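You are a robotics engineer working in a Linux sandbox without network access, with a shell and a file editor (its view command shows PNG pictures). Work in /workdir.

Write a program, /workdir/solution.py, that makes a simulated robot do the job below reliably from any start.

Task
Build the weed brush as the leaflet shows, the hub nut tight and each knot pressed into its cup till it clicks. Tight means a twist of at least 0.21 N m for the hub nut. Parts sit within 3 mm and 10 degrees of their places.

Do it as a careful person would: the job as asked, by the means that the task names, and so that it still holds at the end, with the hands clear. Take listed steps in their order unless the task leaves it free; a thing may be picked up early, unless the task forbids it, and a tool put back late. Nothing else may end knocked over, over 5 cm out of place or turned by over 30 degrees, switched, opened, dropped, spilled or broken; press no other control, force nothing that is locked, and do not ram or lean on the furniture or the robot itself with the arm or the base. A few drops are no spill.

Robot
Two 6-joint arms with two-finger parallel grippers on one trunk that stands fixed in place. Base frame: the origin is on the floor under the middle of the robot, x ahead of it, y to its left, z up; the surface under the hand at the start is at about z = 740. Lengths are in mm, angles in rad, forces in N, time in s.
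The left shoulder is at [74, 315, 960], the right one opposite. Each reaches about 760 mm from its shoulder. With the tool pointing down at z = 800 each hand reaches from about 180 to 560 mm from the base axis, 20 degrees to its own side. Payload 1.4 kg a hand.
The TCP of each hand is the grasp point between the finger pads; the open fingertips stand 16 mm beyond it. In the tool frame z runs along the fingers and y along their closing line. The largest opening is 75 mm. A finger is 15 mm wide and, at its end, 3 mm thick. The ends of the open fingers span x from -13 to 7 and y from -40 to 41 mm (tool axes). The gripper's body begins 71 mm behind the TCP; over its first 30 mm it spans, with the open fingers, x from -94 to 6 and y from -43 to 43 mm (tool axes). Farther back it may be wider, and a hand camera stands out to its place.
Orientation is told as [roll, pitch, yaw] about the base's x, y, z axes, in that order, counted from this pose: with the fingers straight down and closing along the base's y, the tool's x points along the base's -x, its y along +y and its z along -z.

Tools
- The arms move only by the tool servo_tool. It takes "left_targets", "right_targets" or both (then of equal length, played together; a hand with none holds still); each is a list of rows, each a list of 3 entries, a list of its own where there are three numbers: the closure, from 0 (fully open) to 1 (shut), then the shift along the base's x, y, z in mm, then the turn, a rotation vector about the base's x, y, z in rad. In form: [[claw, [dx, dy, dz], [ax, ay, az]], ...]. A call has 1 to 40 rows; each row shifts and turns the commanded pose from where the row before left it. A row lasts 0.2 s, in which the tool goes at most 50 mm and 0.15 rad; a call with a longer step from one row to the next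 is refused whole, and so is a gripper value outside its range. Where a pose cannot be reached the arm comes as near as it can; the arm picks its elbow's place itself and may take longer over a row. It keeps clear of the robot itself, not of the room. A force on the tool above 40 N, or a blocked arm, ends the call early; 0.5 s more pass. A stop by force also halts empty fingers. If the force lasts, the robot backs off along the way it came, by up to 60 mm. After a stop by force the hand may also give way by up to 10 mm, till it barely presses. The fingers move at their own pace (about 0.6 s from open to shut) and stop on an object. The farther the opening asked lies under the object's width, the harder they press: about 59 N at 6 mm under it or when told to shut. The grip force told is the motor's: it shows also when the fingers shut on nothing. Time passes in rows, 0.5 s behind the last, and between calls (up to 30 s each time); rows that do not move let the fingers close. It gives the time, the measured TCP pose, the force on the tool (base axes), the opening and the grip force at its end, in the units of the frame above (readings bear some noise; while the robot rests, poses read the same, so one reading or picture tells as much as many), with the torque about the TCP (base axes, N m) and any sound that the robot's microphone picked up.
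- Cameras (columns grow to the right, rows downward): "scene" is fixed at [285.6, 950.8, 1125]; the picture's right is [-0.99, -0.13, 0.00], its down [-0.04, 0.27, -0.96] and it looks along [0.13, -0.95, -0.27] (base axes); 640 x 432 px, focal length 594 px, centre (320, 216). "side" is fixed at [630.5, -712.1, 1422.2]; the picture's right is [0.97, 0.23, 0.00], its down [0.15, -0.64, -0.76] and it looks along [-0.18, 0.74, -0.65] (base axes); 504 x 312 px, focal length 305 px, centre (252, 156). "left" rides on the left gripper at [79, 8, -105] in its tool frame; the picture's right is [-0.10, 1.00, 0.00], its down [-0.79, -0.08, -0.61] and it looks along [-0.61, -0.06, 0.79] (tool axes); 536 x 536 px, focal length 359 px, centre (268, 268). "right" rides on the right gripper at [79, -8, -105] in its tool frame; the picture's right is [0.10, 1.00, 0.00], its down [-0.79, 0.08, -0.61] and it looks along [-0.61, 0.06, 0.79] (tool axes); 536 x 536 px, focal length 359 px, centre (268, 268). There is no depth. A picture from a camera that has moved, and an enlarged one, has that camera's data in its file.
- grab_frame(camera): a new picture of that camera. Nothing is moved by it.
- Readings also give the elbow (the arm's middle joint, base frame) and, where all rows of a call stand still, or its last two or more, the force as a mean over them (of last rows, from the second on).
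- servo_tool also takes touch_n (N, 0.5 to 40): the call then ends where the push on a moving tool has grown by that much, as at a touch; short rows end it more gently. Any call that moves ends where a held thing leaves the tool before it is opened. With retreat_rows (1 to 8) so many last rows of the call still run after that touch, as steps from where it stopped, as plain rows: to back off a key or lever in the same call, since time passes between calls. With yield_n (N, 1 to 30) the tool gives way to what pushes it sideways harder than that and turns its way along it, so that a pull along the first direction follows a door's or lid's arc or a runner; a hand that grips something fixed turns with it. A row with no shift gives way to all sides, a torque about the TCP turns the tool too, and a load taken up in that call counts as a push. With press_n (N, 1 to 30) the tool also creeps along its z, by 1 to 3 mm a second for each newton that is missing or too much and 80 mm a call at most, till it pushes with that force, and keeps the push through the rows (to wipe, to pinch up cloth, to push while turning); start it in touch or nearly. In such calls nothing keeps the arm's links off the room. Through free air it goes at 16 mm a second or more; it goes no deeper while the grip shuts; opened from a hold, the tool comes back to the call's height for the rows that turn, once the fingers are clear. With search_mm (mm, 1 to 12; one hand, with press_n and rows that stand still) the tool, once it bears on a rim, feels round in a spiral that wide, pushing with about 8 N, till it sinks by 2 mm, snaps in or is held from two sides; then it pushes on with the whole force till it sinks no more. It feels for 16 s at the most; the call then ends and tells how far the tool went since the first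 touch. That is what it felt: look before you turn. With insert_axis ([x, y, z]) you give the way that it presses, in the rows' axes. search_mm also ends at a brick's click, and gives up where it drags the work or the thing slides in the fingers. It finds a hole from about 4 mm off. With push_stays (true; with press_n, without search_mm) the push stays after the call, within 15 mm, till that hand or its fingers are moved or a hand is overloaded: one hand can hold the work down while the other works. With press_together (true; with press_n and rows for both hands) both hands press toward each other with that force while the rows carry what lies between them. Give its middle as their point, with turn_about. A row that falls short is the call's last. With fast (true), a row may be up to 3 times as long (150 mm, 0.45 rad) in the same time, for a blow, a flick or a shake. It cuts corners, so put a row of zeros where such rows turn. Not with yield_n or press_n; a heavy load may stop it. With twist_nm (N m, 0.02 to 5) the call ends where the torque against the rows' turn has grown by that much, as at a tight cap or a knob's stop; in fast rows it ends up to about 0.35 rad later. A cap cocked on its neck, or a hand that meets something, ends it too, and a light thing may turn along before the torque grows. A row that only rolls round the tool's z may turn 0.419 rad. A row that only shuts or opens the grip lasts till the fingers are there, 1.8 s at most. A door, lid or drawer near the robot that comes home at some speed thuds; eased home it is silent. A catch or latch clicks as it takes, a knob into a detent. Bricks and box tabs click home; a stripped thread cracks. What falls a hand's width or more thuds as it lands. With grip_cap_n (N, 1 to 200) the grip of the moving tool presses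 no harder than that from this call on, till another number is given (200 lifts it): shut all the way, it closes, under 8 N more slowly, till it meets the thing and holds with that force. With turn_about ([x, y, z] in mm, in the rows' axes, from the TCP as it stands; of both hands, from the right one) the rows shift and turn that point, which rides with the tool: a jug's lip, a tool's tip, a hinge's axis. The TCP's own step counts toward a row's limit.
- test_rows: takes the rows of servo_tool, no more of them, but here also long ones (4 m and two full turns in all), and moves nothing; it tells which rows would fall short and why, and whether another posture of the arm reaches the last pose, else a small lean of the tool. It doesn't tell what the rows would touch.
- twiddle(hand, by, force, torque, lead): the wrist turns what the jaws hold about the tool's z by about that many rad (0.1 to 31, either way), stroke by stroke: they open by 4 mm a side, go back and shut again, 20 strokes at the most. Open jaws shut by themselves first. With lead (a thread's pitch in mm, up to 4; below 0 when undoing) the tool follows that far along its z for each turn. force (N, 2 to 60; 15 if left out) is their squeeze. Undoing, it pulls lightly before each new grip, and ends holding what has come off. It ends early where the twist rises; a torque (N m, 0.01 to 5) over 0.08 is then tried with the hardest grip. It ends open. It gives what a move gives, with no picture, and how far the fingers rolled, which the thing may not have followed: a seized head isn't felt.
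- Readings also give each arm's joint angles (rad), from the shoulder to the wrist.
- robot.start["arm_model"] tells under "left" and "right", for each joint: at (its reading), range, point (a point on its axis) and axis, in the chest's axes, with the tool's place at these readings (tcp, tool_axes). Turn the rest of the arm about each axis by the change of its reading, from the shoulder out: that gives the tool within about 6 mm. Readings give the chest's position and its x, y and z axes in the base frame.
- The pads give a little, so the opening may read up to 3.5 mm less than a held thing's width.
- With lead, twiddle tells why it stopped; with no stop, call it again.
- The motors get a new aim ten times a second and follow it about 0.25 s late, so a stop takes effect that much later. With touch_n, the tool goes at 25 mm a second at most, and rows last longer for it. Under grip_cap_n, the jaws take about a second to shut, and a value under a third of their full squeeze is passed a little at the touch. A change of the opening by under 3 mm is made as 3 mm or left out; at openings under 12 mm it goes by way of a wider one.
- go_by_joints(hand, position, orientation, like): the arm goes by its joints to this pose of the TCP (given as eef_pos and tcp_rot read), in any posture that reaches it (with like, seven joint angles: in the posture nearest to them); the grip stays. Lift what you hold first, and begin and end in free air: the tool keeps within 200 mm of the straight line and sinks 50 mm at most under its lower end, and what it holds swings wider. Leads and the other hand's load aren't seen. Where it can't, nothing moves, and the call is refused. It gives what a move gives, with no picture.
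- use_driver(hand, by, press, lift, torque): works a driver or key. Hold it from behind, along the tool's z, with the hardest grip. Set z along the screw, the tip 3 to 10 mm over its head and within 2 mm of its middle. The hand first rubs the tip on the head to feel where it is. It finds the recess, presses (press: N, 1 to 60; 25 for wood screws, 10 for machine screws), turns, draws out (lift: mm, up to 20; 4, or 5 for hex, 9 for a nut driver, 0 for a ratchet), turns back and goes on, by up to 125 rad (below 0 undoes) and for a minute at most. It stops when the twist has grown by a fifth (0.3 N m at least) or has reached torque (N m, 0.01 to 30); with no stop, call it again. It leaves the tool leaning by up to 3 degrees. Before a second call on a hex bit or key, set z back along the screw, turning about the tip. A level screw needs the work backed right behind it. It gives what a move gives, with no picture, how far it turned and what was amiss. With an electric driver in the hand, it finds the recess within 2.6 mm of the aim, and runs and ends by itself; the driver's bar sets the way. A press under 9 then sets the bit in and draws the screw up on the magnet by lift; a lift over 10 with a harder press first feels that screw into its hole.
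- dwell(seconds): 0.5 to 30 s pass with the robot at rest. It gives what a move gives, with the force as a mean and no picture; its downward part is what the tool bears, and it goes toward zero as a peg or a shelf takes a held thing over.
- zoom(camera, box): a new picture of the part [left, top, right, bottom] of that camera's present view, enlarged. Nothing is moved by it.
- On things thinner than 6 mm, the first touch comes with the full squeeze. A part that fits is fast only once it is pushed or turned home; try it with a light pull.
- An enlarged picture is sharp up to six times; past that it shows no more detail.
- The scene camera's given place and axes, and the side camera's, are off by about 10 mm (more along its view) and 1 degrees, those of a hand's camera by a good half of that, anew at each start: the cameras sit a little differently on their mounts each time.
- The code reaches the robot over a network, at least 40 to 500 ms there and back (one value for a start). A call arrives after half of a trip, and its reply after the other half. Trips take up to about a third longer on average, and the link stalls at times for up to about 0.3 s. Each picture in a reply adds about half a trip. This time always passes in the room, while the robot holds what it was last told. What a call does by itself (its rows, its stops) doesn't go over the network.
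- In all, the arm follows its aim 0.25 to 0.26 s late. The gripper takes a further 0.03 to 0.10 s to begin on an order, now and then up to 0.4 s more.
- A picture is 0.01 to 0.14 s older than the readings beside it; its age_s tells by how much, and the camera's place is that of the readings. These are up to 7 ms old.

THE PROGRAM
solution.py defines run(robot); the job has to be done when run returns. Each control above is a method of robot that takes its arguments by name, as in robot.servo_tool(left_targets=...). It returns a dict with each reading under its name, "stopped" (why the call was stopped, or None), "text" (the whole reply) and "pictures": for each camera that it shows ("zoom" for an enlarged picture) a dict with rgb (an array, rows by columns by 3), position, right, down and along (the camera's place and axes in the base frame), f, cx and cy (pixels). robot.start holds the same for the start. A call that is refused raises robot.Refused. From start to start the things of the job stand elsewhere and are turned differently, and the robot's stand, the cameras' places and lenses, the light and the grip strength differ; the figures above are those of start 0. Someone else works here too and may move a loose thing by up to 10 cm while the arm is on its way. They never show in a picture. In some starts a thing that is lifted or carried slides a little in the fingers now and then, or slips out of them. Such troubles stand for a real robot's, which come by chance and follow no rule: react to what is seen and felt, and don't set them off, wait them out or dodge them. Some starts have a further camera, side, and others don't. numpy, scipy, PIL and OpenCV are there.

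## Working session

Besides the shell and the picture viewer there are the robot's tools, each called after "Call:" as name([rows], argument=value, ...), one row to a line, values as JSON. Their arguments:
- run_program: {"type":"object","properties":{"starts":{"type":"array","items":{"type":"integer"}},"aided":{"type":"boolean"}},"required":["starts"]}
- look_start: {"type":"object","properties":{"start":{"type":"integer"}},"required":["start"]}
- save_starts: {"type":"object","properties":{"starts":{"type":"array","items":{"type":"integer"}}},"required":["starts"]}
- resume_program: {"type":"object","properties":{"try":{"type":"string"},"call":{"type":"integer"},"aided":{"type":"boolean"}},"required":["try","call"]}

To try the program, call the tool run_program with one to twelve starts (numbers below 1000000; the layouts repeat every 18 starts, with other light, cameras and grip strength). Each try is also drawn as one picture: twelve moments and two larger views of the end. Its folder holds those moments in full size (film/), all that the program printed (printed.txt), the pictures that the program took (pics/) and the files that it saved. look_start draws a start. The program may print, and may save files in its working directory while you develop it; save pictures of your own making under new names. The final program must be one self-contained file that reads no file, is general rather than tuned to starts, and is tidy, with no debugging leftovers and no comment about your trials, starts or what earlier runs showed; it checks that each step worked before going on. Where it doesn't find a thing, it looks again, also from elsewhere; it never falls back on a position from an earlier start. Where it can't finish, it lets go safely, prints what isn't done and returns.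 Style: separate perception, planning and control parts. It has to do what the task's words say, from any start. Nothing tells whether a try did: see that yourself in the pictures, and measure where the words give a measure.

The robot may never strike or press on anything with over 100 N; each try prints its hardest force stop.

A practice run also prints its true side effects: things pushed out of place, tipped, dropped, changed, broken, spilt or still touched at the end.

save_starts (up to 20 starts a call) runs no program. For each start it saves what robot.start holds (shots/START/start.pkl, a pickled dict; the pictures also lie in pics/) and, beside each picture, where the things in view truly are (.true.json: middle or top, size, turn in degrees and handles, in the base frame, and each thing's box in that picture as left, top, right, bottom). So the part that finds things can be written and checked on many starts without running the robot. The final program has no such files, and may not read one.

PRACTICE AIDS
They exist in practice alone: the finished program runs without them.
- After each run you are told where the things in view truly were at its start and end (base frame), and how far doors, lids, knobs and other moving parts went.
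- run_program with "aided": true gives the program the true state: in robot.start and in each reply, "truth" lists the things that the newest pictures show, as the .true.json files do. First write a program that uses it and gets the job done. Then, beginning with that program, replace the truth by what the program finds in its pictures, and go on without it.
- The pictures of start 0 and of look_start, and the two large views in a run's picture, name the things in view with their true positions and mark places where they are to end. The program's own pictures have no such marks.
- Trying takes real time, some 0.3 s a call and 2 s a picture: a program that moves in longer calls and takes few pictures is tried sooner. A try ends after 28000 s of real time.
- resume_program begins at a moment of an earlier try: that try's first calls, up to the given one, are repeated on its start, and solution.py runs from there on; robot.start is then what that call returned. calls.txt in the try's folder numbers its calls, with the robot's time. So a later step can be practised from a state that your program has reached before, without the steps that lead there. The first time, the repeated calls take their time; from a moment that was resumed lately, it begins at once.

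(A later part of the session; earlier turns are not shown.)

```bash
cd /workdir && cat src/45_grips.py src/70_scout.py
```

```text
# ---- the hand as a solid -------------------------------------------------------------

def finger_points():
    """Points on a finger's two faces, with y counted from its pad."""
    levels, back, inner, outer = [-70, -48, -14, 16], [-94, -56, -28, -5], [2, 2, 0.7, 0], [24, 23, 8.5, 3]
    points = []
    for z in (16, 11, 5, -2, -10, -19, -28, -38, -48, -59, -70):
        start = np.interp(z, levels, back)
        for x in np.linspace(start, 6, int(np.clip(2.6 - start / 11, 3, 6))):
            points += [[x, np.interp(z, levels, face), z] for face in (inner, outer)]
    return np.array(points)


FINGER_POINTS = finger_points()
TIP_CORNERS = np.array(list(itertools.product((-5.0, 6.0), (0.0, 3.0), [FINGER_TIP])))
# Balls (x, y, z, radius) that fill the gripper's body, its motor and the camera's bar.
BODY_BALLS = np.array([[x, y, -86, 20] for x in np.linspace(-81, -7, 4) for y in (-30, 0, 30)]
                      + [[-44, 0, z, 35] for z in (-115, -140)] + [[x, 0, -123, 12] for x in (0, 20, 40, 60)])


def paired(points, opening):
    """Points of one finger, on both fingers at an opening."""
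    points = points + [0, opening / 2, 0]
    return np.r_[points, points * [1, -1, 1]]


def hand_balls(model, opening):
    """The hand in its tool frame, as balls."""
    fingers = paired(FINGER_POINTS, opening)
    camera = carry(model.told_mount, list(itertools.product((-6, 6), (-6, 6), (-14, -26))))
    return np.r_[np.c_[fingers, np.zeros(len(fingers))], BODY_BALLS, np.c_[camera, np.full(8, 10.0)]]


def part_balls(part):
    points = np.r_[part.surface(), [part.foot]]
    return np.c_[points, np.zeros(len(points))]


def arm_balls(model, tools):
    """The forearm and the wrist at tool poses, as balls."""
    elbow, wrist, flange = model.linkage.joints_at(model.linkage.solve(tools))
    centres = np.stack([elbow + share * (wrist - elbow) for share in (0.25, 0.5, 0.75, 1)] + [flange], -2)
    return np.concatenate([centres, np.full(centres.shape[:-1] + (1,), 38.0)], -1)


def limb_balls(model, tools, balls):
    return np.concatenate([placed(tools, balls), arm_balls(model, tools)], -2)


def gap_between(first, second):
    """The least distance between two sets of balls."""
    return (cdist(first[:, :3], second[:, :3]) - first[:, 3:] - second[:, 3]).min()


def gaps_to(bench, balls, but=(), floor=True):
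    """For sets of balls: the least distance to what is fixed, to loose parts and to the surroundings; up to 25 mm."""
    centres, radii = balls[..., :3], balls[..., 3]
    fixed, loose = np.full((2,) + radii.shape, 25.0)
    low = centres[..., 2] - radii < BOARD_Z + 100
    if low.any():
        points, spare = centres[low], radii[low]
        standing = [part for part in bench.parts if part.fitted]
        fixed[low] = np.minimum(bench.support(points) if floor else bench.fixture(points),
                                bench.others(points, [part for part in standing if part not in but], 75)) - spare
        loose[low] = bench.others(points, [part for part in bench.parts if part not in [*but, *standing]], 75) - spare
    return [np.minimum(gap.min(-1), 25) for gap in (fixed, loose, bench.surroundings(centres) - radii - 4)]


def room(bench, balls, but=(), floor=True):
    """For sets of balls: the least distance to what does not give way, and to what does."""
    fixed, loose, around = gaps_to(bench, balls, but, floor)
    return np.minimum(fixed, around), loose


def backed(tools, distance):
    """Tool poses drawn back along the fingers."""
    return shifted(tools, -distance * tools[..., :3, 2])


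# ---- grips ---------------------------------------------------------------------------

@dataclass(frozen=True)
class Seat:
    """A place to hold a part by: its height over the foot, its width, and the spot on the pads that meets it."""
    height: float
    width: float
    pad: tuple


FERRULE = Seat(11.5, 14.0, (-1, 0, 9.5))
HEAD = Seat(52.0, 24.5, (0, 0, 7))
HUB_RIM = Seat(8.5, 44.0, (0, 0, 10))
NUT_HEAD = Seat(15.0, 30.0, (0, 0, 10))
LEANS = np.arange(5, 51, 5) * DEG
# The angles of grips on a knot that leave its other end free for the other hand.
SIDE_ON = {FERRULE: np.r_[np.arange(-160, -64, 5), np.arange(85, 161, 5)] * DEG,
           HEAD: np.r_[np.arange(-100, -29, 5), np.arange(50, 131, 5)] * DEG}
APPROACH = 65.0


@dataclass
class Grip:
    """A way for a hand to take a part. The angle is that between the part's axis and the way back along the fingers."""
    hand: str
    seat: Seat
    angle: float
    tool: np.ndarray
    opening: float
    cost: float
    onward: callable = None    # the cost of what follows the grip, for tool poses and their angles
    scant: bool = False        # the fingertips hardly get past the part's middle


def grip_poses(part, seat, spins, angles):
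    """Tool poses with the pads on a seat, spun about the part's axis and leant from it."""
    rotation = np.column_stack([*across(part.axis), part.axis]) @ leaning(spins, angles)
    return pose(rotation, part.at(seat.height) - rotation @ seat.pad)


def shortfall(value, wanted):
    return np.maximum(wanted - value, 0)


def posture_cost(model, tools):
    """How awkward tool poses are for an arm; infinite out of reach."""
    angles = model.rough_angles(tools)
    slack = model.linkage.slack(angles) / DEG
    cost = 0.02 * shortfall(slack, 10) ** 2 + (angles[..., 4] / (45 * DEG)) ** 2 + 0.4 * (angles[..., 5] / (90 * DEG)) ** 2
    return np.where(slack > 1.5, cost + (shortfall(angles[..., 2], 62 * DEG) / (12 * DEG)) ** 2, np.inf)


def crowding_cost(fixed, loose):
    """How tight a place is; infinite where the hand would hit something."""
    cost = 0.25 * shortfall(fixed, 5) ** 2 + 0.12 * shortfall(loose, 5) ** 2
    return np.where((fixed > 0.3) & (loose > -4), cost, np.inf)


def lifted_clear(bench, tools, seat, opening):
    """How far tool poses must rise for the fingertips to clear the ground, shut, and nearly to clear it, open."""
    gaps = [bench.ground(placed(tools, np.c_[paired(TIP_CORNERS, width), np.zeros(8)])[..., :3]).min(-1) - wanted
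            for width, wanted in ((seat.width, 0.8), (opening, -1.2))]
    return shortfall(np.minimum(*gaps), 0)


def bite(tools, part, seat):
    """How far the fingertips reach past a part's axis."""
    across_part = unit(np.cross(tools[:, :3, 1], part.axis))
    across_part *= np.sign((across_part * tools[:, :3, 2]).sum(1, keepdims=True))
    corners = placed(tools, np.c_[TIP_CORNERS, np.zeros(4)])[..., :3] - part.at(seat.height)
    return np.einsum("tcx,tx->tc", corners, across_part).max(1)


# Ways to straddle a part: the gaps to its two sides, and how much higher than usual.
STRADDLES = [(6, 6, 0), (4, 4, 0), (5, 5, 2.5), (2, 5, 0), (5, 2, 0), (2.5, 2.5, 0), (5, 5, 4.5), (2, 5, 2.5), (5, 2, 2.5),
             (0, 5, 0), (5, 0, 0), (0, 5, 2.5), (5, 0, 2.5)]


def ways_to_pick(bench, model, part, seat, angles, onward=None, near=None):
    """A hand's grips on a resting part, the best first. near is a tool pose to keep to."""
    spins, angles = (grid.ravel() for grid in np.meshgrid(np.arange(0, 360, 5) * DEG, angles))
    tools = grip_poses(part, seat, spins, angles)
    cost = posture_cost(model, tools) + np.where(tools[:, 2, 2] < -0.4, 4 * tools[:, 2, 1] ** 2, np.inf)
    cost += sum(12.0 * (turn_between(tools, tool) < 30 * DEG) for tool in part.tried)
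    if near is not None:
        turned = turn_between(tools, near) / DEG
        cost += np.where(turned < 33, (turned / 12) ** 2, np.inf)
    keep = np.isfinite(cost)
    tools, angles, cost = tools[keep], angles[keep], cost[keep]
    if onward and len(tools):
        cost = cost + onward(tools, angles)
    keep = np.argsort(cost)[:min(np.isfinite(cost).sum(), 400)]
    tools, angles, cost = tools[keep], angles[keep], cost[keep]
    lying, closing = abs(part.axis[2]) < 0.7, tools[:, :3, 1]
    upward = (UP - closing[:, 2:] * closing) / (1 - closing[:, 2:] ** 2)
    grips = []
    for first, second, higher in STRADDLES:
        opening = seat.width + first + second
        tried = shifted(tools, (first - second) / 2 * closing)
        rise = lifted_clear(bench, tried, seat, opening) + higher
        tried = shifted(tried, rise[:, None] * upward)
        depth = bite(shifted(tools, (tried - tools)[:, 2, 3:] * upward), part, seat) if lying else 7 - rise
        base = cost + 0.12 * (6 - min(first, second)) ** 2 + np.where(depth > -3, 0.35 * shortfall(depth, 6) ** 2, np.inf)
        keep = np.flatnonzero(base < min([grip.cost for grip in grips], default=np.inf))
        balls = hand_balls(model, opening)
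        rough = base[keep] + crowding_cost(*room(bench, placed(tried[keep], balls), [part], floor=False))
        for index in keep[np.argsort(rough)[:min(np.isfinite(rough).sum(), 8)]]:
            total = base[index] + approach_cost(bench, model, part, tried[index], balls)
            if np.isfinite(total):
                scant = lying and depth[index] < 4 + 8 * abs(closing[index, 2])
                grips.append(Grip(model.hand, seat, angles[index], tried[index], opening, float(total), onward, scant))
    return sorted(grips, key=lambda grip: grip.cost)


def renewed_grip(bench, model, part, grip):
    """The best grip near a planned one on a part that has been seen anew, or None."""
    return next(iter(ways_to_pick(bench, model, part, grip.seat, [grip.angle], grip.onward, grip.tool)), None)


def approach_cost(bench, model, part, tool, balls):
    """How tight the hand's way to a grip is; infinite if it is barred."""
    way = np.array([backed(tool, distance) for distance in (0, 4, 9, 18, 30, 45, APPROACH)] + [shifted(tool, 16 * UP)])
    limb = limb_balls(model, way, balls)
    fixed, loose = room(bench, limb, [part], floor=False)
    body = room(bench, limb[0, 2 * len(FINGER_POINTS):], [part])[0]
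    return crowding_cost(min(fixed.min(), body), loose.min()) if np.isfinite(posture_cost(model, way).max()) else np.inf


def placing_costs(bench, model, tools, width, rise, spare=0.0):
    """The cost of setting a part down at tool poses, from so far above, and of letting go; spare is added to the gaps."""
    cost = posture_cost(model, tools) + 0.5 * posture_cost(model, shifted(tools, rise * UP))
    keep = np.isfinite(cost)
    if keep.any():
        way = np.stack([tools[keep], backed(tools[keep], 25)])
        fixed, loose = room(bench, placed(way, hand_balls(model, width + 10)))
        cost[keep] += crowding_cost(fixed.min(0) + spare, loose.min(0) + spare - 2)
    return cost


def lean_costs(bench, model, goal, seat):
    """For each of the leans, the cost of setting a part down at its goal with that grip."""
    spins, angles = np.meshgrid(np.arange(0, 360, 5) * DEG, LEANS)
    costs = placing_costs(bench, model, grip_poses(goal, seat, spins, angles), seat.width, 25)
    return costs.min(1) + ((LEANS - 15 * DEG) / (25 * DEG)) ** 2


def by_lean(costs):
    """The onward cost of grips from a table of the leans' costs."""
    return lambda _, angles: costs[np.searchsorted(LEANS, angles)]


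def aligning(held, goal, spins):
    """Tool poses that bring a part, given in the tool frame, to its goal, spun about the axis."""
    frames = [np.column_stack([first, np.cross(part.axis, first), part.axis]) for part in (goal, held)
              for first in [across(part.axis)[0] if held.corner is None else unit(part.corner)]]
    rotation = frames[0] @ about(2, spins) @ frames[1].T
    return pose(rotation, goal.foot - rotation @ held.foot)


def fitting_spins(held):
    return np.arange(0, 360, 3 if held.corner is None else 60) * DEG


def best_placing(bench, model, held, goal, width, rise, near=None):
    """The best tool pose for setting a held part down at its goal, or None. near is a pose to keep to."""
    tools = aligning(held, goal, fitting_spins(held))
    for spare in (0.0, 3.0)[near is not None:]:
        costs = placing_costs(bench, model, tools, width, rise, spare)
        if near is not None:
            costs += (turn_between(tools, near) / (3 * DEG)) ** 2
        if np.isfinite(costs.min()):
            return tools[costs.argmin()]
    return None


def between_pads(part, seat):
    """A part's pose in the tool frame after the pads have centred it and turned it into their plane."""
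    axis = unit(part.axis * [1, 0, 1])
    corner = None if part.corner is None else unit(part.corner - axis * (part.corner @ axis))
    return replace(part, foot=part.at(seat.height) * [1, 0, 1] - seat.height * axis, axis=axis, corner=corner)


# ---- which knot goes where, by which hands --------------------------------------------

def other_hand(name):
    return HANDS[name == HANDS[0]]


@dataclass
class Errand:
    """A knot's way to a cup: the grip that picks it, then the seats by which the hands take it from each other in turn."""
    knot: Part
    cup: int
    grip: Grip
    passes: tuple
    leans: np.ndarray    # the costs of the leans for the last hand
    cost: float


def seated_knot(bench, cup):
    return Part("knot", carry(bench.disc, CUPS[cup]) - CUP_DEPTH * UP, UP)


def errands_for(bench, models, knot, cup, leans, picks):
    """The ways to bring one knot to one cup; picks keeps the grips that do not depend on the cup."""
    for name, model in models.items():
        own, other = leans[name], leans[other_hand(name)]
        if knot.axis[2] > 0.5 and np.isfinite(own.min()):
            grips = ways_to_pick(bench, model, knot, HEAD, LEANS, by_lean(own))
            if grips:
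                yield Errand(knot, cup, grips[0], (), own, grips[0].cost)
                continue
        for seat, passes, last in ((FERRULE, (HEAD,), other), (HEAD, (FERRULE, HEAD), own)):
            if np.isfinite(last.min()):
                if (knot, name, seat) not in picks:
                    picks[knot, name, seat] = ways_to_pick(bench, model, knot, seat, pick_angles(knot, seat), end_on_cost)
                for grip in picks[knot, name, seat][:1]:
                    yield Errand(knot, cup, grip, passes, last, grip.cost + last.min() + 2.5 * len(passes) - 1.5)


def end_on_cost(_, angles):
    """How awkward it is to pass on a knot that points away from the hand."""
    return (shortfall(125 * DEG, abs(angles)) / (18 * DEG)) ** 2


def pick_angles(knot, seat):
    return LEANS if seat is HEAD and knot.axis[2] > 0.8 else SIDE_ON[seat]


def in_the_way(bench, cup):
    """The loose parts that stand in a cup or lie over it."""
    column = seated_knot(bench, cup).at(np.linspace(12, 80, 8))
    return [part for part in bench.parts if not part.fitted and part.distance(column).min() < 10]


def ranked_cups(bench, models, cups):
    """Cups with each hand's costs of the leans there, the hardest cup first."""
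    ranks = [(cup, {name: lean_costs(bench, model, seated_knot(bench, cup), HEAD) for name, model in models.items()})
             for cup in cups]
    return sorted(ranks, key=lambda rank: -sum(min(costs.min(), 12) for costs in rank[1].values()))


def next_errand(bench, models, knots, cups):
    """The best errand to the hardest of some cups that can be served, or None."""
    picks, best = {}, None
    for cup, leans in ranked_cups(bench, models, cups):
        for knot in (knot for knot in knots if in_the_way(bench, cup) in ([], [knot])):
            for errand in errands_for(bench, models, knot, cup, leans, picks):
                errand.cost += 3 * knot.failures - 8 * (np.linalg.norm(knot.middle - bench.disc[:3, 3]) < DISC_RADIUS)
                if best is None or errand.cost < best.cost:
                    best = errand
        if best:
            return best
    return None


def onward_errand(bench, models, name, held, seat, cups, regrip):
    """The rest of an errand for a knot that a hand holds by a seat, or None; regrip rules out the present grip."""
    for cup, leans in ranked_cups(bench, models, [cup for cup in cups if not in_the_way(bench, cup)]):
        tool = best_placing(bench, models[name], held, seated_knot(bench, cup), seat.width, 25)
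        if seat is HEAD and not regrip and tool is not None:
            return Errand(held, cup, None, (), leans[name], 0.0)
        passes, last = ((FERRULE, HEAD), leans[name]) if seat is HEAD else ((HEAD,), leans[other_hand(name)])
        if np.isfinite(last.min()):
            return Errand(held, cup, None, passes, last, last.min())
    return None


# ======================================================================================
# The job, first half: getting to know the arms and the bench
# ======================================================================================

class Scout:
    """Moves the hands about the bench and keeps the list of what lies on it."""

    def __init__(self, robot):
        self.rig = Rig(robot)
        self.hands = self.rig.hands
        self.models = {name: hand.model for name, hand in self.hands.items()}
        self.bench = None
        self.surveys = 0

    def partner(self, hand):
        return self.hands[other_hand(hand.name)]

    @property
    def holder(self):
        """The hand that holds a part, or None."""
        return next((hand for hand in self.hands.values() if hand.held), None)

    def draw_back(self, hand):
        """Takes a hand out of a tight place: a held part straight up if that can be, else the roomiest way."""
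        obstacle, tool = self.partner(hand).limb, hand.tool
        if min(*room(self.bench, hand.limb), gap_between(hand.limb, obstacle), 150 * hand.model.slack(tool)) > 12:
            return
        ways = list(ways_back(self.bench, hand.model, tool, hand.balls, obstacle)[:8])
        if hand.held:
            ways.insert(0, shifted(tool, max(25, BOARD_Z + SPINDLE_TOP + 8 - hand.part.foot[2]) * UP))
        for way in ways:
            if hand.model.slack(way) > -3 * DEG and hand.may_pass(way):
                hand.line(way, speed=0.5)
                return

    def move(self, hand, goal, rest=0):
        """Takes a hand to a pose on a way that is clear of the bench and of the other arm."""
        for _ in range(3):
            path = plan_route(self.bench, hand.model, hand.angles, goal, hand.balls, self.partner(hand).limb)
            if path is not None:
                hand.follow(path, rest=rest)
                return
            self.draw_back(hand)
        raise Trouble(f"the {hand.name} hand finds no clear way")

    def send_home(self, hand):
        home = waiting_pose(self.bench, hand.model) if hand.held else rest_pose(hand.model)
        if hand.off(home) > 30:
            self.move(hand, home)

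    def reach(self, hand, goal, rest=0):
        """Takes a hand to a pose after the other has made room."""
        self.send_home(self.partner(hand))
        self.move(hand, goal, rest)

    # ---- calibration

    def seek_disc(self, hand):
        """Looks along the bench, from high up, until the disc shows."""
        for x, y in itertools.product((480, 400, 580), (0, 150, -150)):
            spot = np.array([x, y, BOARD_Z])
            poses = [aimed_pose(hand.model, spot, 430, lean * DEG) for lean in range(5, 50, 5)]
            reachable = [tool for tool in poses if hand.model.slack(tool) > 5 * DEG]
            if reachable:
                hand.swing(reachable[0], rest=2)
                view = hand.look()
                found = find_disc(view, spot)
                if found:
                    return view, found[0]
        raise Trouble("the disc is not to be seen")

    def prepare(self):
        """Learns from the disc, the racks and the fingers where the hands truly are, then finds the parts."""
        self.rig.servo({name: hand.rows(hand.swing_path(rest_pose(hand.model))) for name, hand in self.hands.items()})
        views, mounts = [], {}
        for name, hand in self.hands.items():
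            view, disc = self.seek_disc(hand)
            own = [view]
            for tool in calibration_poses(hand.model, disc[:3, 3]):
                hand.swing(tool, rest=2)
                own.append(hand.look())
            hand.swing(shifted(hand.tool, 50 * UP), rest_pose(hand.model))
            hand.model.mount = mounts[name] = fit_mount(own)
            views += own
        views = [view for view in views if place_by_disc(view, disc)]
        for name in HANDS:
            if sum(view.model.hand == name for view in views) < 4:
                raise Trouble(f"the {name} camera does not show the disc well enough")
        board = face_board(views[::2], disc)
        sightings = list(filter(None, (sight_board(view, board) for view in views)))
        board = calibrate(self.models, mounts, sightings, board)
        views = self.sweep(board)
        for view in views:
            align_with_racks(view, board)
            sightings += filter(None, [sight_board(view, board, reach=5)])
        self.bench = Bench(calibrate(self.models, mounts, sightings, board))
        for view in views:
            view.place()
        review(self.bench, views, level_spots(self.bench, 3.0))

    # ---- looking for parts

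    def sweep(self, board):
        """Overlapping pictures of the whole board, each time from other places."""
        offset, distance, roll = [((0, 0), 280, 0), ((35, 45), 265, 35), ((-25, -40), 265, -35)][self.surveys % 3]
        self.surveys += 1
        views = []
        for name, hand in self.hands.items():
            for spot in survey_spots(name, board, offset):
                tool = viewing_pose(hand.model, spot, distance, roll * DEG)
                if tool is not None:
                    hand.swing(tool, rest=3)
                    views.append(hand.look_closely(spot, 125))
            hand.swing(rest_pose(hand.model))
        return views

    def survey(self):
        for hand in self.hands.values():
            hand.set_opening(FULL_OPENING)
            self.send_home(hand)
        review(self.bench, self.sweep(self.bench.board), level_spots(self.bench, 3.0))

    def look_about(self, point):
        """Brings the list up to date round a point where a part went missing."""
        hand = self.hands["left" if point[1] > 0 else "right"]
        hand.set_opening(FULL_OPENING)
        views = []
        for shift, roll in (([30, 45], 30), ([30, -45], -30), ([-55, 0], 0)):
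            spot = np.r_[point[:2] + shift, BOARD_Z]
            tool = viewing_pose(hand.model, spot, 280, roll * DEG)
            if tool is not None:
                self.reach(hand, tool, rest=3)
                views.append(hand.look_closely(spot, 125))
        review(self.bench, views, spots_near(self.bench, point, 135))

    def check_disc(self):
        """Looks at the disc from above and notes how it now lies."""
        middle = self.bench.disc[:3, 3]
        for roll, hand in itertools.product((0, 40), self.hands.values()):
            tool = viewing_pose(hand.model, middle, 280, roll * DEG)
            if tool is None or hand.held:
                continue
            hand.set_opening(FULL_OPENING)
            self.reach(hand, tool, rest=4)
            view = hand.look_closely(middle, 135)
            turned = copy.copy(self.bench)
            turned.move_disc(disc_turn(view, self.bench))
            motion = disc_motion(view, turned)
            if motion is not None:
                self.bench.move_disc(motion @ turned.disc @ inverse(self.bench.disc))
                return

    def loose(self, shape, colour=""):
        """The listed parts of a kind that are yet to be fitted; knots of unknown colour come in where others lack."""
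        parts = [part for part in self.bench.listed(shape) if not part.fitted]
        return [part for part in parts if part.colour == colour] or [part for part in parts if not part.colour]

    def find(self, shape, colour=""):
        """The loose parts of a kind; looks anew if none is listed."""
        if not self.loose(shape, colour):
            self.survey()
        if not self.loose(shape, colour):
            raise Trouble(f"no loose {colour} {shape} is to be seen")
        return self.loose(shape, colour)
```

```bash
cd /workdir && cat src/40_plan.py src/50_moves.py; cat solution.py; cat dev/devtools.py
```

```text
# ======================================================================================
# Planning: where to look from, how to grip, and what is in the way
# ======================================================================================

def rest_pose(model):
    """Where an empty hand waits, clear of the work and of the other hand."""
    heading = SIDE[model.hand] * 25 * DEG
    place = model.linkage.base + [240 * np.cos(heading), 240 * np.sin(heading), 20]
    return pose(leaning(heading), place)


def waiting_pose(bench, model):
    """Where a hand waits with a part in it: low over its end of the board."""
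    spot = carry(bench.board, [0, SIDE[model.hand] * 290, 150])
    tools = pose(leaning(model.heading_to(spot), np.arange(-10, 60, 5) * DEG), spot)
    costs = posture_cost(model, tools)
    return tools[costs.argmin()] if np.isfinite(costs.min()) else rest_pose(model)


def aimed_pose(model, target, distance, lean=0.0, roll=0.0, tip=0.0, sight=(-0.28, 0.0, 0.96)):
    """A tool pose that has a target at a distance from the camera, along a line of sight (tool axes)."""
    place = target
    for _ in range(6):
        rotation = leaning(model.heading_to(place), lean, roll, tip)
        tool = pose(rotation, target - rotation @ (distance * unit(sight) + model.mount[:3, 3]))
        place = tool[:3, 3] - rotation @ model.linkage.hand
    return tool


def calibration_poses(model, middle):
    """Varied views of the disc, the far ones first."""
    side = SIDE[model.hand]
    wishes = [(400, 12, 0, 0), (340, 15, 50, -12), (310, 20, 95, -20), (320, 25, 40, 15),
              (300, 32, 0, 0), (300, 25, -45, -12), (320, 20, -95, 15), (250, 15, -15, 0)]
    poses = []
    for distance, lean, roll, tip in wishes:
        for extra in range(0, 30, 3):
            tool = aimed_pose(model, middle, distance, (lean + extra) * DEG, side * roll * DEG, side * tip * DEG)
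            tool[2, 3] = max(tool[2, 3], BOARD_Z + 130)
            if model.slack(tool) > 8 * DEG:
                poses.append(tool)
                break
    return poses


def viewing_pose(model, target, distance, roll=0.0):
    """The steepest view of a target that the arm reaches, or None."""
    for lean in range(-15, 55, 3):
        tool = aimed_pose(model, target, distance, lean * DEG, roll)
        if model.slack(tool) > 6 * DEG:
            return tool
    return None


def survey_spots(hand, board, offset=(0, 0)):
    """Overlapping spots on a hand's half of the board, in the order of one sweep."""
    rows = [(-175, (350, 215, 70)), (-50, (100, 240, 380)), (75, (350, 215, 75))]
    return [carry(board, [x + offset[0], SIDE[hand] * (y + offset[1]), -CUP_TOP]) for x, columns in rows for y in columns]


def side_glance(bench, model, tool, point, balls):
    """A tool pose that sees a point from another side than a given one does, or None."""
    for step in (22, -22, 14, -14):
        for axis in (0, 1):
            aside = nudged(backed(tool, 25), np.r_[step * DEG * tool[:3, axis], 0, 0, 0], point)
            if model.slack(aside) > 4 * DEG and min(room(bench, limb_balls(model, aside, balls))) > 15:
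                return aside
    return None


# ---- from hand to hand ---------------------------------------------------------------

@dataclass
class Handover:
    giver: np.ndarray    # tool pose
    grip: Grip           # the taker's


def sphere_points(count):
    """Directions spread evenly over a sphere."""
    z = np.linspace(-1, 1, count + 2)[1:-1]
    return ring(np.arange(count) * 137.508)[0] * np.sqrt(1 - z ** 2)[:, None] + z[:, None] * UP


def meeting_cost(taker, giver_balls, held, tool, opening):
    """How near two hands come, and how much the giver hides the knot; all is given in the giver's tool frame."""
    balls = hand_balls(taker, opening)
    gap = min(gap_between(placed(shifted(backed(tool, taking), giving * UP), balls), giver_balls)
              for taking, giving in ((0, 0), (25, 0), (APPROACH, 0), (0, 20), (0, 50)))
    eye = carry(backed(tool, APPROACH), taker.told_mount[:3, 3])
    sight = eye + np.linspace(0, 0.85, 12)[:, None] * (held.middle - eye)
    hiding = shortfall(gap_between(np.c_[sight, np.zeros(12)], giver_balls), 12)
    return 0.02 * shortfall(gap, 20) ** 2 + 0.02 * hiding ** 2 + shortfall(tool[2, 2], 0) if gap > 8 else np.inf


def handovers(bench, giver, taker, held, width, seat, angles, angle_costs):
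    """Where one hand may present a knot and how the other may take it by a seat, the best ways first."""
    count, opening = 24, seat.width + 20
    spins = np.arange(count) * 2 * np.pi / count
    giver_balls = hand_balls(giver, width + 12)
    takings = [(grip_poses(held, seat, spin, angles[index]), angles[index], angle_costs[index])
               for index in np.flatnonzero(np.isfinite(angle_costs)) for spin in spins]
    costs = np.array([cost + meeting_cost(taker, giver_balls, held, tool, opening) for tool, _, cost in takings])
    best_spins = np.argsort(costs.reshape(-1, count), axis=1)[:, [0, 2, 5, 9]]
    chosen = [index for index in (best_spins + np.arange(0, len(costs), count)[:, None]).ravel() if np.isfinite(costs[index])]
    if not chosen:
        return
    turns = np.concatenate([aligning(held, Part("knot", -axis * held.length / 2, axis), spins) for axis in sphere_points(110)])
    spots = np.array(list(itertools.product((-140, -90, -40, 10), (-75, 0, 75), [135 - CUP_TOP])))
    places, aside = carry(bench.board, spots), (shortfall(spots[:, 0], -30) / 55) ** 2
    presented = np.concatenate([shifted(turns, place) for place in places])
    own = posture_cost(giver, presented) + np.repeat(aside, len(turns)) + 2 * shortfall(-presented[:, 2, 2], 0.3)
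    few = np.argsort(own)[:min(np.isfinite(own).sum(), 2000)]
    taken = presented[few][:, None] @ np.array([takings[index][0] for index in chosen])
    total = own[few, None] + costs[chosen] + posture_cost(taker, taken) + 2 * shortfall(-taken[..., 2, 2], 0.3)
    offered = set()
    for row, column in zip(*np.unravel_index(np.argsort(total, None)[:min(np.isfinite(total).sum(), 1500)], total.shape)):
        if column in offered:
            continue
        giving, taking = presented[few[row]], taken[row, column]
        ways = [np.array([tool, backed(tool, APPROACH)]) for tool in (giving, taking)]
        limbs = [limb_balls(model, way, hand_balls(model, opening)) for model, way in zip((giver, taker), ways)]
        arms = [arm_balls(giver, giving), arm_balls(taker, taking)]
        if (min(np.min(room(bench, limb)) for limb in limbs) > 12
                and all(model.slack(way).min() > 6 * DEG for model, way in zip((giver, taker), ways))
                and min(gap_between(arm, limb) for arm, others in zip(arms, limbs[::-1]) for limb in others) > 38):
            offered.add(column)
            yield Handover(giving, Grip(taker.hand, seat, takings[chosen[column]][1], taking, opening, total[row, column]))


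# ---- through the air -----------------------------------------------------------------

def curve(corners, count):
    """A Bezier curve of joint angles."""
    share = np.linspace(0, 1, count)[:, None]
    points = [np.tile(corner, (count, 1)) for corner in corners]
    while len(points) > 1:
        points = [(1 - share) * a + share * b for a, b in zip(points, points[1:])]
    return points[0]


def ways_out(model, angles):
    """Joint readings toward which a route may first leave a pose, from the least to the most roundabout."""
    tool = model.true_tool(angles)
    shoulder, elbow = -np.eye(6)[1] * DEG, np.eye(6)[2] * DEG
    ways = [model.angles_for(aside) if model.slack(aside) > 0 else angles + lift * shoulder
            for aside, lift in ((shifted(tool, 55 * UP), 8), (shifted(tool, 110 * UP), 16), (shifted(backed(tool, 70), 50 * UP), 20))]
    return ways + [angles + 26 * shoulder, angles + 35 * shoulder + 22 * elbow]


def detours(model, start, end):
    """Corners for curves between two sets of joint readings: first the usual ones, then some by chance."""
    outs, ins, home = ways_out(model, start), ways_out(model, end), model.angles_for(rest_pose(model))
    yield []
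    for first, last, count, middle in ((0, 0, 1, 0), (1, 1, 1, 0), (1, 1, 2, 0), (2, 2, 2, 0), (1, 2, 2, 0), (2, 1, 2, 0),
                                       (3, 3, 2, 0), (1, 1, 3, 0), (4, 4, 2, 0), (1, 1, 3, 2), (2, 2, 2, 3), (4, 4, 2, 3)):
        yield [outs[first]] * count + [home] * middle + [ins[last]] * count
    random = np.random.default_rng(0)
    for _ in range(100):
        yield [random.choice(ways + [angles]) + random.normal(0, 12 * DEG, 6) for ways, angles in ((outs, start), (ins, end))
               for _ in range(2)]


def plan_route(bench, model, start, goal, balls, obstacle):
    """Joint readings on a clear way from those at the start to a tool pose, or None. obstacle is the other arm."""
    end = model.angles_for(goal)
    best, best_margin = None, -np.inf
    for count, detour in enumerate(detours(model, start, end)):
        path = curve([start] + detour + [end], 48)
        limbs = limb_balls(model, model.true_tool(path), balls)
        gaps = np.array([*gaps_to(bench, limbs), [gap_between(limb[::2], obstacle) - 10 for limb in limbs]])
        gone = np.r_[0, np.cumsum(np.linalg.norm(np.diff(limbs[..., :3], axis=0), axis=2).min(1))]
        wanted = np.minimum(np.minimum(gaps[:, :1] + 0.15 * gone, gaps[:, -1:] + 0.15 * (gone[-1] - gone)) - 2, 16)
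        margin, slack = (gaps - wanted).min(), model.linkage.slack(path)
        if (margin > best_margin and (gaps > np.minimum(wanted, 6) - 2).all()
                and slack.min() > min(slack[0], slack[-1], DEG) - DEG):
            best, best_margin = path, margin
        if best_margin > (0 if count < 12 else -8):
            break
    return best


def ways_back(bench, model, tool, balls, obstacle):
    """Poses to which a hand can draw back in a straight line, the best first."""
    back = -tool[:3, 2]
    steps = [length * unit(direction + aside) for length in (45, 25) for direction in (back, back + UP, UP)
             for aside in (np.zeros(3), *(0.5 * ring(np.arange(0, 360, 90))[0]))]
    ways = shifted(np.tile(tool, (len(steps), 6, 1, 1)), np.array(steps)[:, None] * np.linspace(0, 1, 6)[:, None])
    limbs = limb_balls(model, ways, balls)
    gaps = np.array([*gaps_to(bench, limbs), [[gap_between(limb[::2], obstacle) for limb in way] for way in limbs],
                     150 * model.slack(ways)])
    gaps = np.minimum(gaps, 15)
    score = gaps[..., -1].sum(0) + 4 * (gaps - np.minimum(gaps[..., :1], 3)).min(-1).clip(max=0).sum(0)
    return ways[np.argsort(-score - 3 * unit(steps) @ back), -1]


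# ---- the hub and the nut ---------------------------------------------------------------

def seated_hub(bench):
    return Part("hub", bench.disc[:3, 3] - HUB_DEPTH * UP, UP, corner=bench.disc[:3, 0])


def nut_at(bench, height):
    """The nut on the spindle, at a height over its seat."""
    return Part("nut", seated_hub(bench).at(15 + height), UP)


def plan_carry(bench, models, part, goal, seat):
    """The best grip by which one hand can take a part and set it down at its goal, or None."""
    def by_hexagon(model, tools, angles):
        goals = np.array([aligning(part.moved(inverse(tool)), goal, fitting_spins(part)) for tool in tools])
        return placing_costs(bench, model, goals, seat.width, 40).min(1) + ((angles - 15 * DEG) / (25 * DEG)) ** 2

    grips = []
    for model in models.values():
        onward = by_lean(lean_costs(bench, model, goal, seat)) if part.corner is None else functools.partial(by_hexagon, model)
        grips += ways_to_pick(bench, model, part, seat, LEANS, onward)
    return min(grips, key=lambda grip: grip.cost, default=None)


def plan_shift(bench, models, part, seat):
    """The best grip by which a hand can take an upright part at all, or None."""
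    grips = [grip for model in models.values() for grip in ways_to_pick(bench, model, part, seat, np.r_[-LEANS[4::-1], LEANS])]
    return min(grips, key=lambda grip: grip.cost, default=None)


def longest_stroke(bench, model, tools):
    """The longest run of usable poses among some that go once round the nut, clockwise."""
    angles = model.rough_angles(tools)
    usable = np.isfinite(placing_costs(bench, model, tools, NUT_HEAD.width + 6, 5)) & (model.slack(tools) > 6 * DEG)
    usable &= (angles[:, 2] > 45 * DEG) & (abs(angles[:, 4]) < 50 * DEG)
    order = np.roll(np.arange(len(tools)), -usable.argmin())
    runs = [list(run) for good, run in itertools.groupby(order, usable.__getitem__) if good]
    return tools[max(runs, key=len, default=[])]


STROKE_STEP = 3 * DEG
CLOCKWISE = -STROKE_STEP * np.arange(120)


def plan_strokes(bench, models):
    """Hands that can turn the nut, each with its poses along a stroke at the nut's seat; the longest strokes first."""
    strokes = [(name, longest_stroke(bench, model, grip_poses(nut_at(bench, 0), NUT_HEAD, CLOCKWISE, lean)), lean)
               for name, model in models.items() for lean in LEANS[:9]]
    strokes.sort(key=lambda stroke: 0.4 * stroke[2] / DEG - len(stroke[1]))
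    return [(name, stroke) for name, stroke, _ in strokes
            if len(stroke) >= 20 and models[name].slack(backed(stroke, APPROACH + THREAD_LENGTH)).max() > 5 * DEG]


def places_to_lay(bench, part):
    """Resting poses on the bare board that are free for a part that has to be put down, the roomiest first."""
    spots = level_spots(bench, 20.0)
    spots = spots[(bench.level(spots + 34 * ring(np.arange(0, 360, 30))[0][:, None]) == BOARD_Z).all(0)]
    axes = np.r_[ring(np.arange(0, 360, 45))[0], [UP]] if part.shape == "knot" else UP[None]
    feet, axes = np.repeat(spots, len(axes), axis=0), np.tile(axes, (len(spots), 1))
    feet, axes = settled(bench, part.shape, feet - axes * part.length / 2, axes)
    places = [replace(part, foot=foot, axis=axis, corner=None) for foot, axis in zip(feet, axes)]
    spare = np.array([bench.others(place.at(np.linspace(0, part.length, 4)), reach=45).min() for place in places])
    return [places[index] for index in np.argsort(-spare, kind="stable") if spare[index] > 30]


def plan_laying(bench, model, held, width):
    """The best tool pose for putting a held part down on a free spot, or None; a knot had better lie, far from the edge."""
    held = replace(held, corner=None)
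    best, least = None, np.inf
    for count, place in enumerate(places_to_lay(bench, held)):
        risk = 0.002 * count + 0.03 * shortfall(bench.on_board(place.middle)[0], -60)
        if held.shape == "knot":
            risk *= 1 + 4 * place.axis[2]
            risk += 6 * place.axis[2]
        if risk < least:
            tools = shifted(aligning(held, place, fitting_spins(held)[::2]), 2 * UP)
            costs = placing_costs(bench, model, tools, width, 35) + risk
            if costs.min() < least:
                best, least = tools[costs.argmin()], costs.min()
    return best


def watching_pose(bench, model, point, limb, other_eye, tried):
    """A pose from which a hand sees a point past the other arm, and from another side than that arm's camera; or None.

    tried are poses not to be used again.
    """
    best, least = None, np.inf
    for roll, distance, lean, tip in itertools.product((0, 50, -50), (290, 350), range(5, 50, 10), (0, 14, -14, 28, -28)):
        if roll and best is not None:
            break
        tool = aimed_pose(model, point, distance, lean * DEG, roll * DEG, tip * DEG)
        sight = unit(carry(tool, model.mount[:3, 3]) - point)
        line = point + np.outer(np.arange(20, 220, 10), sight)
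        free = min(bench.others(line).min(), gap_between(np.c_[line, np.zeros(len(line))], limb))
        own = limb_balls(model, tool, hand_balls(model, FULL_OPENING))
        gap = min(gap_between(own, limb), 2 * min(room(bench, own)) + 20)
        cost = (0.3 * posture_cost(model, tool) + 8 * (unit(sight[:2]) @ unit((other_eye - point)[:2])) ** 2
                + ((sight[2] - 0.7) / 0.2) ** 2 + 0.04 * shortfall(free, 14) ** 2 + 0.002 * shortfall(gap, 70) ** 2)
        if gap > 35 and cost < least and all(turn_between(tool, other) > 18 * DEG for other in tried):
            best, least = tool, cost
    return best
import sys; sys.path.insert(0,'/workdir/dev')
from devtools import *
def run(robot):
    try:
        R=begin(robot); job=Job(R); instrument(R); record_cases(R,'cases.pkl'); limit_troubles(10)
        k=(start_number()//18)%6
        lib.TIP_PUSH,lib.SQUEEZES=[(2.5,(5,15)),(2.5,(7,12)),(4,(5,15)),(1.5,(3,10)),(2.5,(5,15)),(4,(7,25))][k]; print('VARIANT',lib.TIP_PUSH,lib.SQUEEZES)
        job.prepare(); job.step=0; save_job(job); pic=robot.start['pictures']['scene']
        grip=Hand.grip
        def shot(h,w,squeeze=None):
            if squeeze==lib.SQUEEZES[0]: scene_zoom(R,h.tool[:3,3],45,pic)
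            grip(h,w,squeeze)
            if squeeze: scene_zoom(R,h.tool[:3,3],45,pic)
        Hand.grip=shot
        for p in sorted([p for p in job.bench.listed('knot') if p.middle[0]>700],key=lambda p:-p.middle[0]):
            for attempt in range(2):
                try:
                    job.tidy_up()
                    e=next_errand(job.bench,job.models,[p],[0,1,2,3,4,5]) if p in job.bench.parts else None
                    if not e: print('NO ERRAND'); break
                    h=job.pick(e.knot,e.grip); scene_zoom(R,h.tool[:3,3],45,pic)
                    job.hand_over(h,e.passes[0],e.leans); print('GOT',p.middle,attempt)
                    job.lay_down(job.holder); break
                except Trouble as t: print('Trouble',t)
        job.leave()
    except Exception: traceback.print_exc(file=sys.stdout)
import resource,sys,pickle,time,os,glob,traceback
os.environ.setdefault('OMP_NUM_THREADS','1'); os.environ.setdefault('OPENBLAS_NUM_THREADS','1')
sys.path.insert(0,'/workdir'); sys.path.insert(0,'/workdir/dev')
import numpy as np, cv2
import lib
from lib import *
np.set_printoptions(precision=2,suppress=True,linewidth=220,legacy='1.25')
class Recorder:
    "wraps the robot; logs calls compactly to out.txt"
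    def __init__(s,robot,n=0): s.r=robot; s.start=robot.start; s.Refused=robot.Refused; s.n=n; s.truth=None; s.t=0
    def __getattr__(s,name):
        def f(**k):
            s.n+=1; r=getattr(s.r,name)(**k)
            if r.get('truth'): s.truth=r['truth']['things'] if isinstance(r['truth'],dict) else r['truth']
            with open('calls.pkl','ab') as o: pickle.dump((s.n,name,k,{a:b for a,b in r.items() if a not in('pictures','arm_model')}),o)
            if name in('zoom','grab_frame'): print(f"    #{s.n} {name} {k['camera']}")
            elif 'time_s' in r:
                s.t=r['time_s']; hs=[h for h in HANDS if h+'_targets' in k or k.get('hand')==h]
                extra=[l for l in r['text'].split('\n') if l and l!=r['stopped'] and not l.startswith(('stops so far','left_','right_','chest','time_s','left joints','right joints'))]
                o={a:b for a,b in k.items() if not a.endswith('targets') and a!='insert_axis'}
                print(f"    #{s.n} t={r['time_s']}",name if name!='servo_tool' else '',*[f"{h[0]}[{len(k.get(h+'_targets',[]))}] p={r[h+'_eef_pos']} F={r[h+'_wrist_force']} Mz={r[h+'_moment'][2]} w={r[h+'_grip_width']}" for h in hs],o or '',r['stopped'] or '',extra or '',flush=True)
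            return r
        return f
def begin(robot,n=0):
    sys.stdout=open('out.txt','w',buffering=1); return Recorder(robot,n)
def save_job(job):
    R=job.rig.robot; job.rig.robot=None
    pickle.dump(job,open(f'job_{R.n}.pkl','wb')); job.rig.robot=R; print(f'SAVED job_{R.n} t={R.t} cpu={time.process_time():.0f} rss={resource.getrusage(0).ru_maxrss//1024} clock={time.strftime("%H:%M")}')
def load_job(robot,path):
    job=pickle.load(open('/workdir/runs/'+path+'.pkl','rb')); R=begin(robot,int(path.split('_')[-1])); job.rig.robot=R
    if 'left_eef_pos' in robot.start: job.rig.reply=robot.start
    for h in job.hands.values():
        if not hasattr(h,'squeeze'): h.squeeze=None
        if not hasattr(h,'strain'): h.strain=np.zeros(6)
        if not hasattr(h.model,'backlash'): h.model.heading,h.model.backlash=h.model.linkage.solve(told_tool(job.rig.reply,h.name))[0],0.0
    return job,R
def job_from_survey(robot,s):
    S=pickle.load(open(glob.glob(f'/workdir/runs/0[12][90]_start{s}/state.pkl')[0],'rb')); R=begin(robot,77); R.start=S['start']; job=Job(R); job.rig.reply=robot.start
    job.models=S['models']
    for n,h in job.hands.items(): h.model=h.finder.model=job.models[n]
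    job.bench=Bench(S['disc']); job.surveys=1; review(job.bench,S['views'],level_spots(job.bench,3.0)); return job,R
OFF=np.array([.8,0,.4])
def versus(R,p):
    "a part against the truth of the newest picture"
    L=[t for t in R.truth or [] if t['name'].endswith(p.shape)]
    txt=f"{p.name} {p.middle} ax={p.axis} tilt={np.degrees(np.arccos(np.clip(p.axis[2],-1,1))):.1f}"
    if p.corner is not None: txt+=f" corner={np.degrees(np.arctan2(p.corner[1],p.corner[0]))%60:.1f}"
    if L:
        t=min(L,key=lambda t:np.linalg.norm(t['centre']-p.middle)); e=p.middle-OFF-t['centre']
        if np.linalg.norm(e)<25: txt+=f" | ERR {e.round(1)} tilt={t.get('tilt')} yaw={t.get('yaw')} {t['name']}"
    return txt
def instrument(R):
    def wrap(cls,name,after=None,before=None):
        f=getattr(cls,name)
        def g(*a,**k):
            if before: before(*a,**k)
            r=f(*a,**k)
            if after: after(r,*a,**k)
            return r
        setattr(cls,name,g)
    wrap(Handler,'inspect',before=lambda j,h,p,g:print('PICK',h.name,p.name,p.middle,p.axis,'seat',g.seat.height,'angle',round(g.angle/DEG),'open',g.opening,'cost',round(g.cost,1)),
         after=lambda r,j,h,p,g:print('  seen',versus(R,p),'q',round(p.clearness,2),'open',r.opening,'cost',round(r.cost,1)))
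    wrap(Hand,'take',after=lambda r,h,p,s,*a:print('  take',r,*a,h.opening,'part in tool',p.moved(inverse(h.tool)).at(s.height),p.moved(inverse(h.tool)).axis))
    wrap(lib,'seen_in_hand',after=lambda r,g,*a:print('  inhand q',round(r[1],2),'dfoot',r[0].foot-g.foot,'dtop',r[0].at(g.length)-g.at(g.length),versus(R,r[0])))
    wrap(lib,'disc_motion',after=lambda r,v,b,*a:print('  disc',None if r is None else (carry(r,b.disc[:3,3])[:2].round(1),round(np.degrees(np.arctan2((r@b.disc)[1,0],(r@b.disc)[0,0])),2)),[(t['centre'],t.get('yaw')) for t in R.truth or [] if 'disc' in t['name']]))
    wrap(lib,'disc_turn',after=lambda r,v,b:print('  DISC_TURN',round(np.degrees(np.arctan2(r[1,0],r[0,0])))))
    wrap(lib,'cups_shift',after=lambda r,v,*a:print('  cups',v.model.hand,r[0].round(1),'q',round(float(r[1]),2)))
    wrap(Handler,'lay_down',before=lambda j,h:print('LAY',h.name,h.held.name))
    wrap(Hand,'may_pass',after=lambda r,*a:r or print('  REFUSED WAY'))
    wrap(Job,'pull_tight',after=lambda r,j,*a:print('TIGHT',r,round(j.nut_turn/DEG)))
    wrap(Handler,'height_over',after=lambda r,j,h,g:print('  height',round(r,1),'foot off',(h.part.foot-g.foot)[:2],'axis',h.part.axis))
    wrap(Handler,'enter',before=lambda j,h,g,*a,**k:print('ENTER',h.name,g.foot,'lean',round(np.degrees(np.arccos(-h.held.axis[2])))))
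    wrap(Handler,'hand_over',before=lambda j,h,s,l:print('PASS from',h.name,'to seat',s.height))
    wrap(Hand,'line',after=lambda r,h,*g,**k:print('      off',(h.tool[:3,3]-g[-1][:3,3]).round(1),round(turn_between(h.tool,g[-1])/DEG,1),'elbow',round(h.angles[2]/DEG)))
def scene_zoom(robot,p,half,pic,cam='scene'):
    C=told_camera(pic); x=(np.array(p)-C[:3,3])@C[:3,:3]; u=x[:2]/x[2]*pic['f']+[pic['cx'],pic['cy']]; s=half*pic['f']/x[2]
    H,W=pic['rgb'].shape[:2]; u=np.clip(u,[s*1.48,s],[W-s*1.48,H-s])
    return robot.zoom(camera=cam,box=[int(u[0]-s*1.48),int(u[1]-s),int(u[0]+s*1.48),int(u[1]+s)])
def load_pic(path):
    import json; from PIL import Image
    j=json.load(open(path[:-4]+'.json')); j['rgb']=np.array(Image.open(path).convert('RGB')); return j
def rectify(v,c,half,step): return sample(v.rgb,v.project(level_grid(c,half,step)))[::-1]
def calls_of(run):
    out=[]
    with open(f'/workdir/runs/{run}/calls.pkl','rb') as f:
        try:
            while True: out.append(pickle.load(f))
        except EOFError: return out

DISCS=False
def go_on(job,R,first=0,last=99):
    "runs the job's steps, saving after each"
    steps=job.steps()
    for k in range(first,min(last,len(steps))):
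        print('=====',k,steps[k][0]); ok=job.persist(steps[k][1]); job.step=k+1
        if not ok: print('GAVE UP'); break
        if k in (6,12,18,21) and DISCS: job.check_disc()
        save_job(job)
    job.leave(); print('END t=',R.t,'free',[job.bench.free_cups(c) for c in COLOURS])
def start_number(): return int(os.getcwd().split('start')[-1].split('/')[0])

class Enough(Exception): pass
def limit_troubles(n):
    "ends the try after n troubles"
    count=[0]; f=Trouble.__init__
    def init(self,*a):
        f(self,*a); count[0]+=1; print('!!!',*a,[x.name for x in traceback.extract_stack()[-9:-1] if x.name!='g'])
        if count[0]>n: raise Enough()
    Trouble.__init__=init
def whole(robot,last=99,troubles=8,resume=None):
    try:
        if resume: job,R=load_job(robot,resume)
        else: R=begin(robot); job=Job(R)
        instrument(R); record_cases(R,'cases.pkl'); limit_troubles(troubles)
        if not resume: job.prepare(); job.step=0; print('FOUND',[(c,len(job.loose('knot',c))) for c in COLOURS],len(job.bench.parts)); save_job(job)
        go_on(job,R,job.step,last)
    except Exception: traceback.print_exc(file=sys.stdout)

# ---- recorded perception cases
import weakref
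def record_cases(R,path):
    "pickles the inputs of the perception steps; pictures are stored by call number"
    known={}
    init=View.__init__
    def made(self,picture,*a):
        init(self,picture,*a); self.call=R.n; known[id(self.rgb)]=(weakref.ref(self.rgb),R.n)
    View.__init__=made
    class P(pickle.Pickler):
        def persistent_id(s,o):
            if isinstance(o,np.ndarray) and o.ndim==3 and id(o) in known and known[id(o)][0]() is o: return known[id(o)][1]
    def rec(kind,**k):
        with open(path,'ab') as o: P(o).dump(dict(kind=kind,n=R.n,truth=R.truth,**k))
    def wrap(cls,name,before):
        f=getattr(cls,name)
        def g(*a,**k): before(*a,**k); return f(*a,**k)
        setattr(cls,name,g)
    wrap(Handler,'sight_held',lambda j,h,views,*a,**k:rec('held',hand=h.name,held=h.held,tool=h.tool,opening=h.opening,seat=h.seat,views=views,bench=j.bench,models=j.models,other=(j.partner(h).tool,j.partner(h).opening)))
    wrap(lib,'disc_turn',lambda v,b:rec('disc',view=v,bench=b))
    wrap(lib,'cups_shift',lambda v,b,point,hiding,reach:rec('cups',view=v,bench=b,point=point,hiding=hiding,reach=reach))
    wrap(lib,'review',lambda b,views,spots:rec('review',bench=b,views=views,spots=spots.astype(np.float32) if len(spots)<20000 else None))
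class Lazy:
    def __init__(s,path): s.path=path
def cases_of(run,kinds=None,load=True):
    "yields the recorded cases of a run"
    from replay import pics_of
    from PIL import Image
    pics=pics_of(run); path=f'/workdir/runs/{run}/cases.pkl'
    if not os.path.exists(path): path=f'/workdir/tmp/cases_{run}.pkl'
    class U(pickle.Unpickler):
        def persistent_load(s,n): return Lazy(pics[n])
    with open(path,'rb') as f:
        while True:
            try: c=U(f).load()
            except (EOFError,pickle.UnpicklingError): return
            if kinds and c['kind'] not in kinds: continue
            c['run']=run
            if load: loaded(c)
            yield c
def loaded(c):
    from PIL import Image
    for v in c.get('views') or [c['view']]:
        if isinstance(v.rgb,Lazy): v.path=v.rgb.path; v.rgb=np.array(Image.open(v.path).convert('RGB'))
    return c
```

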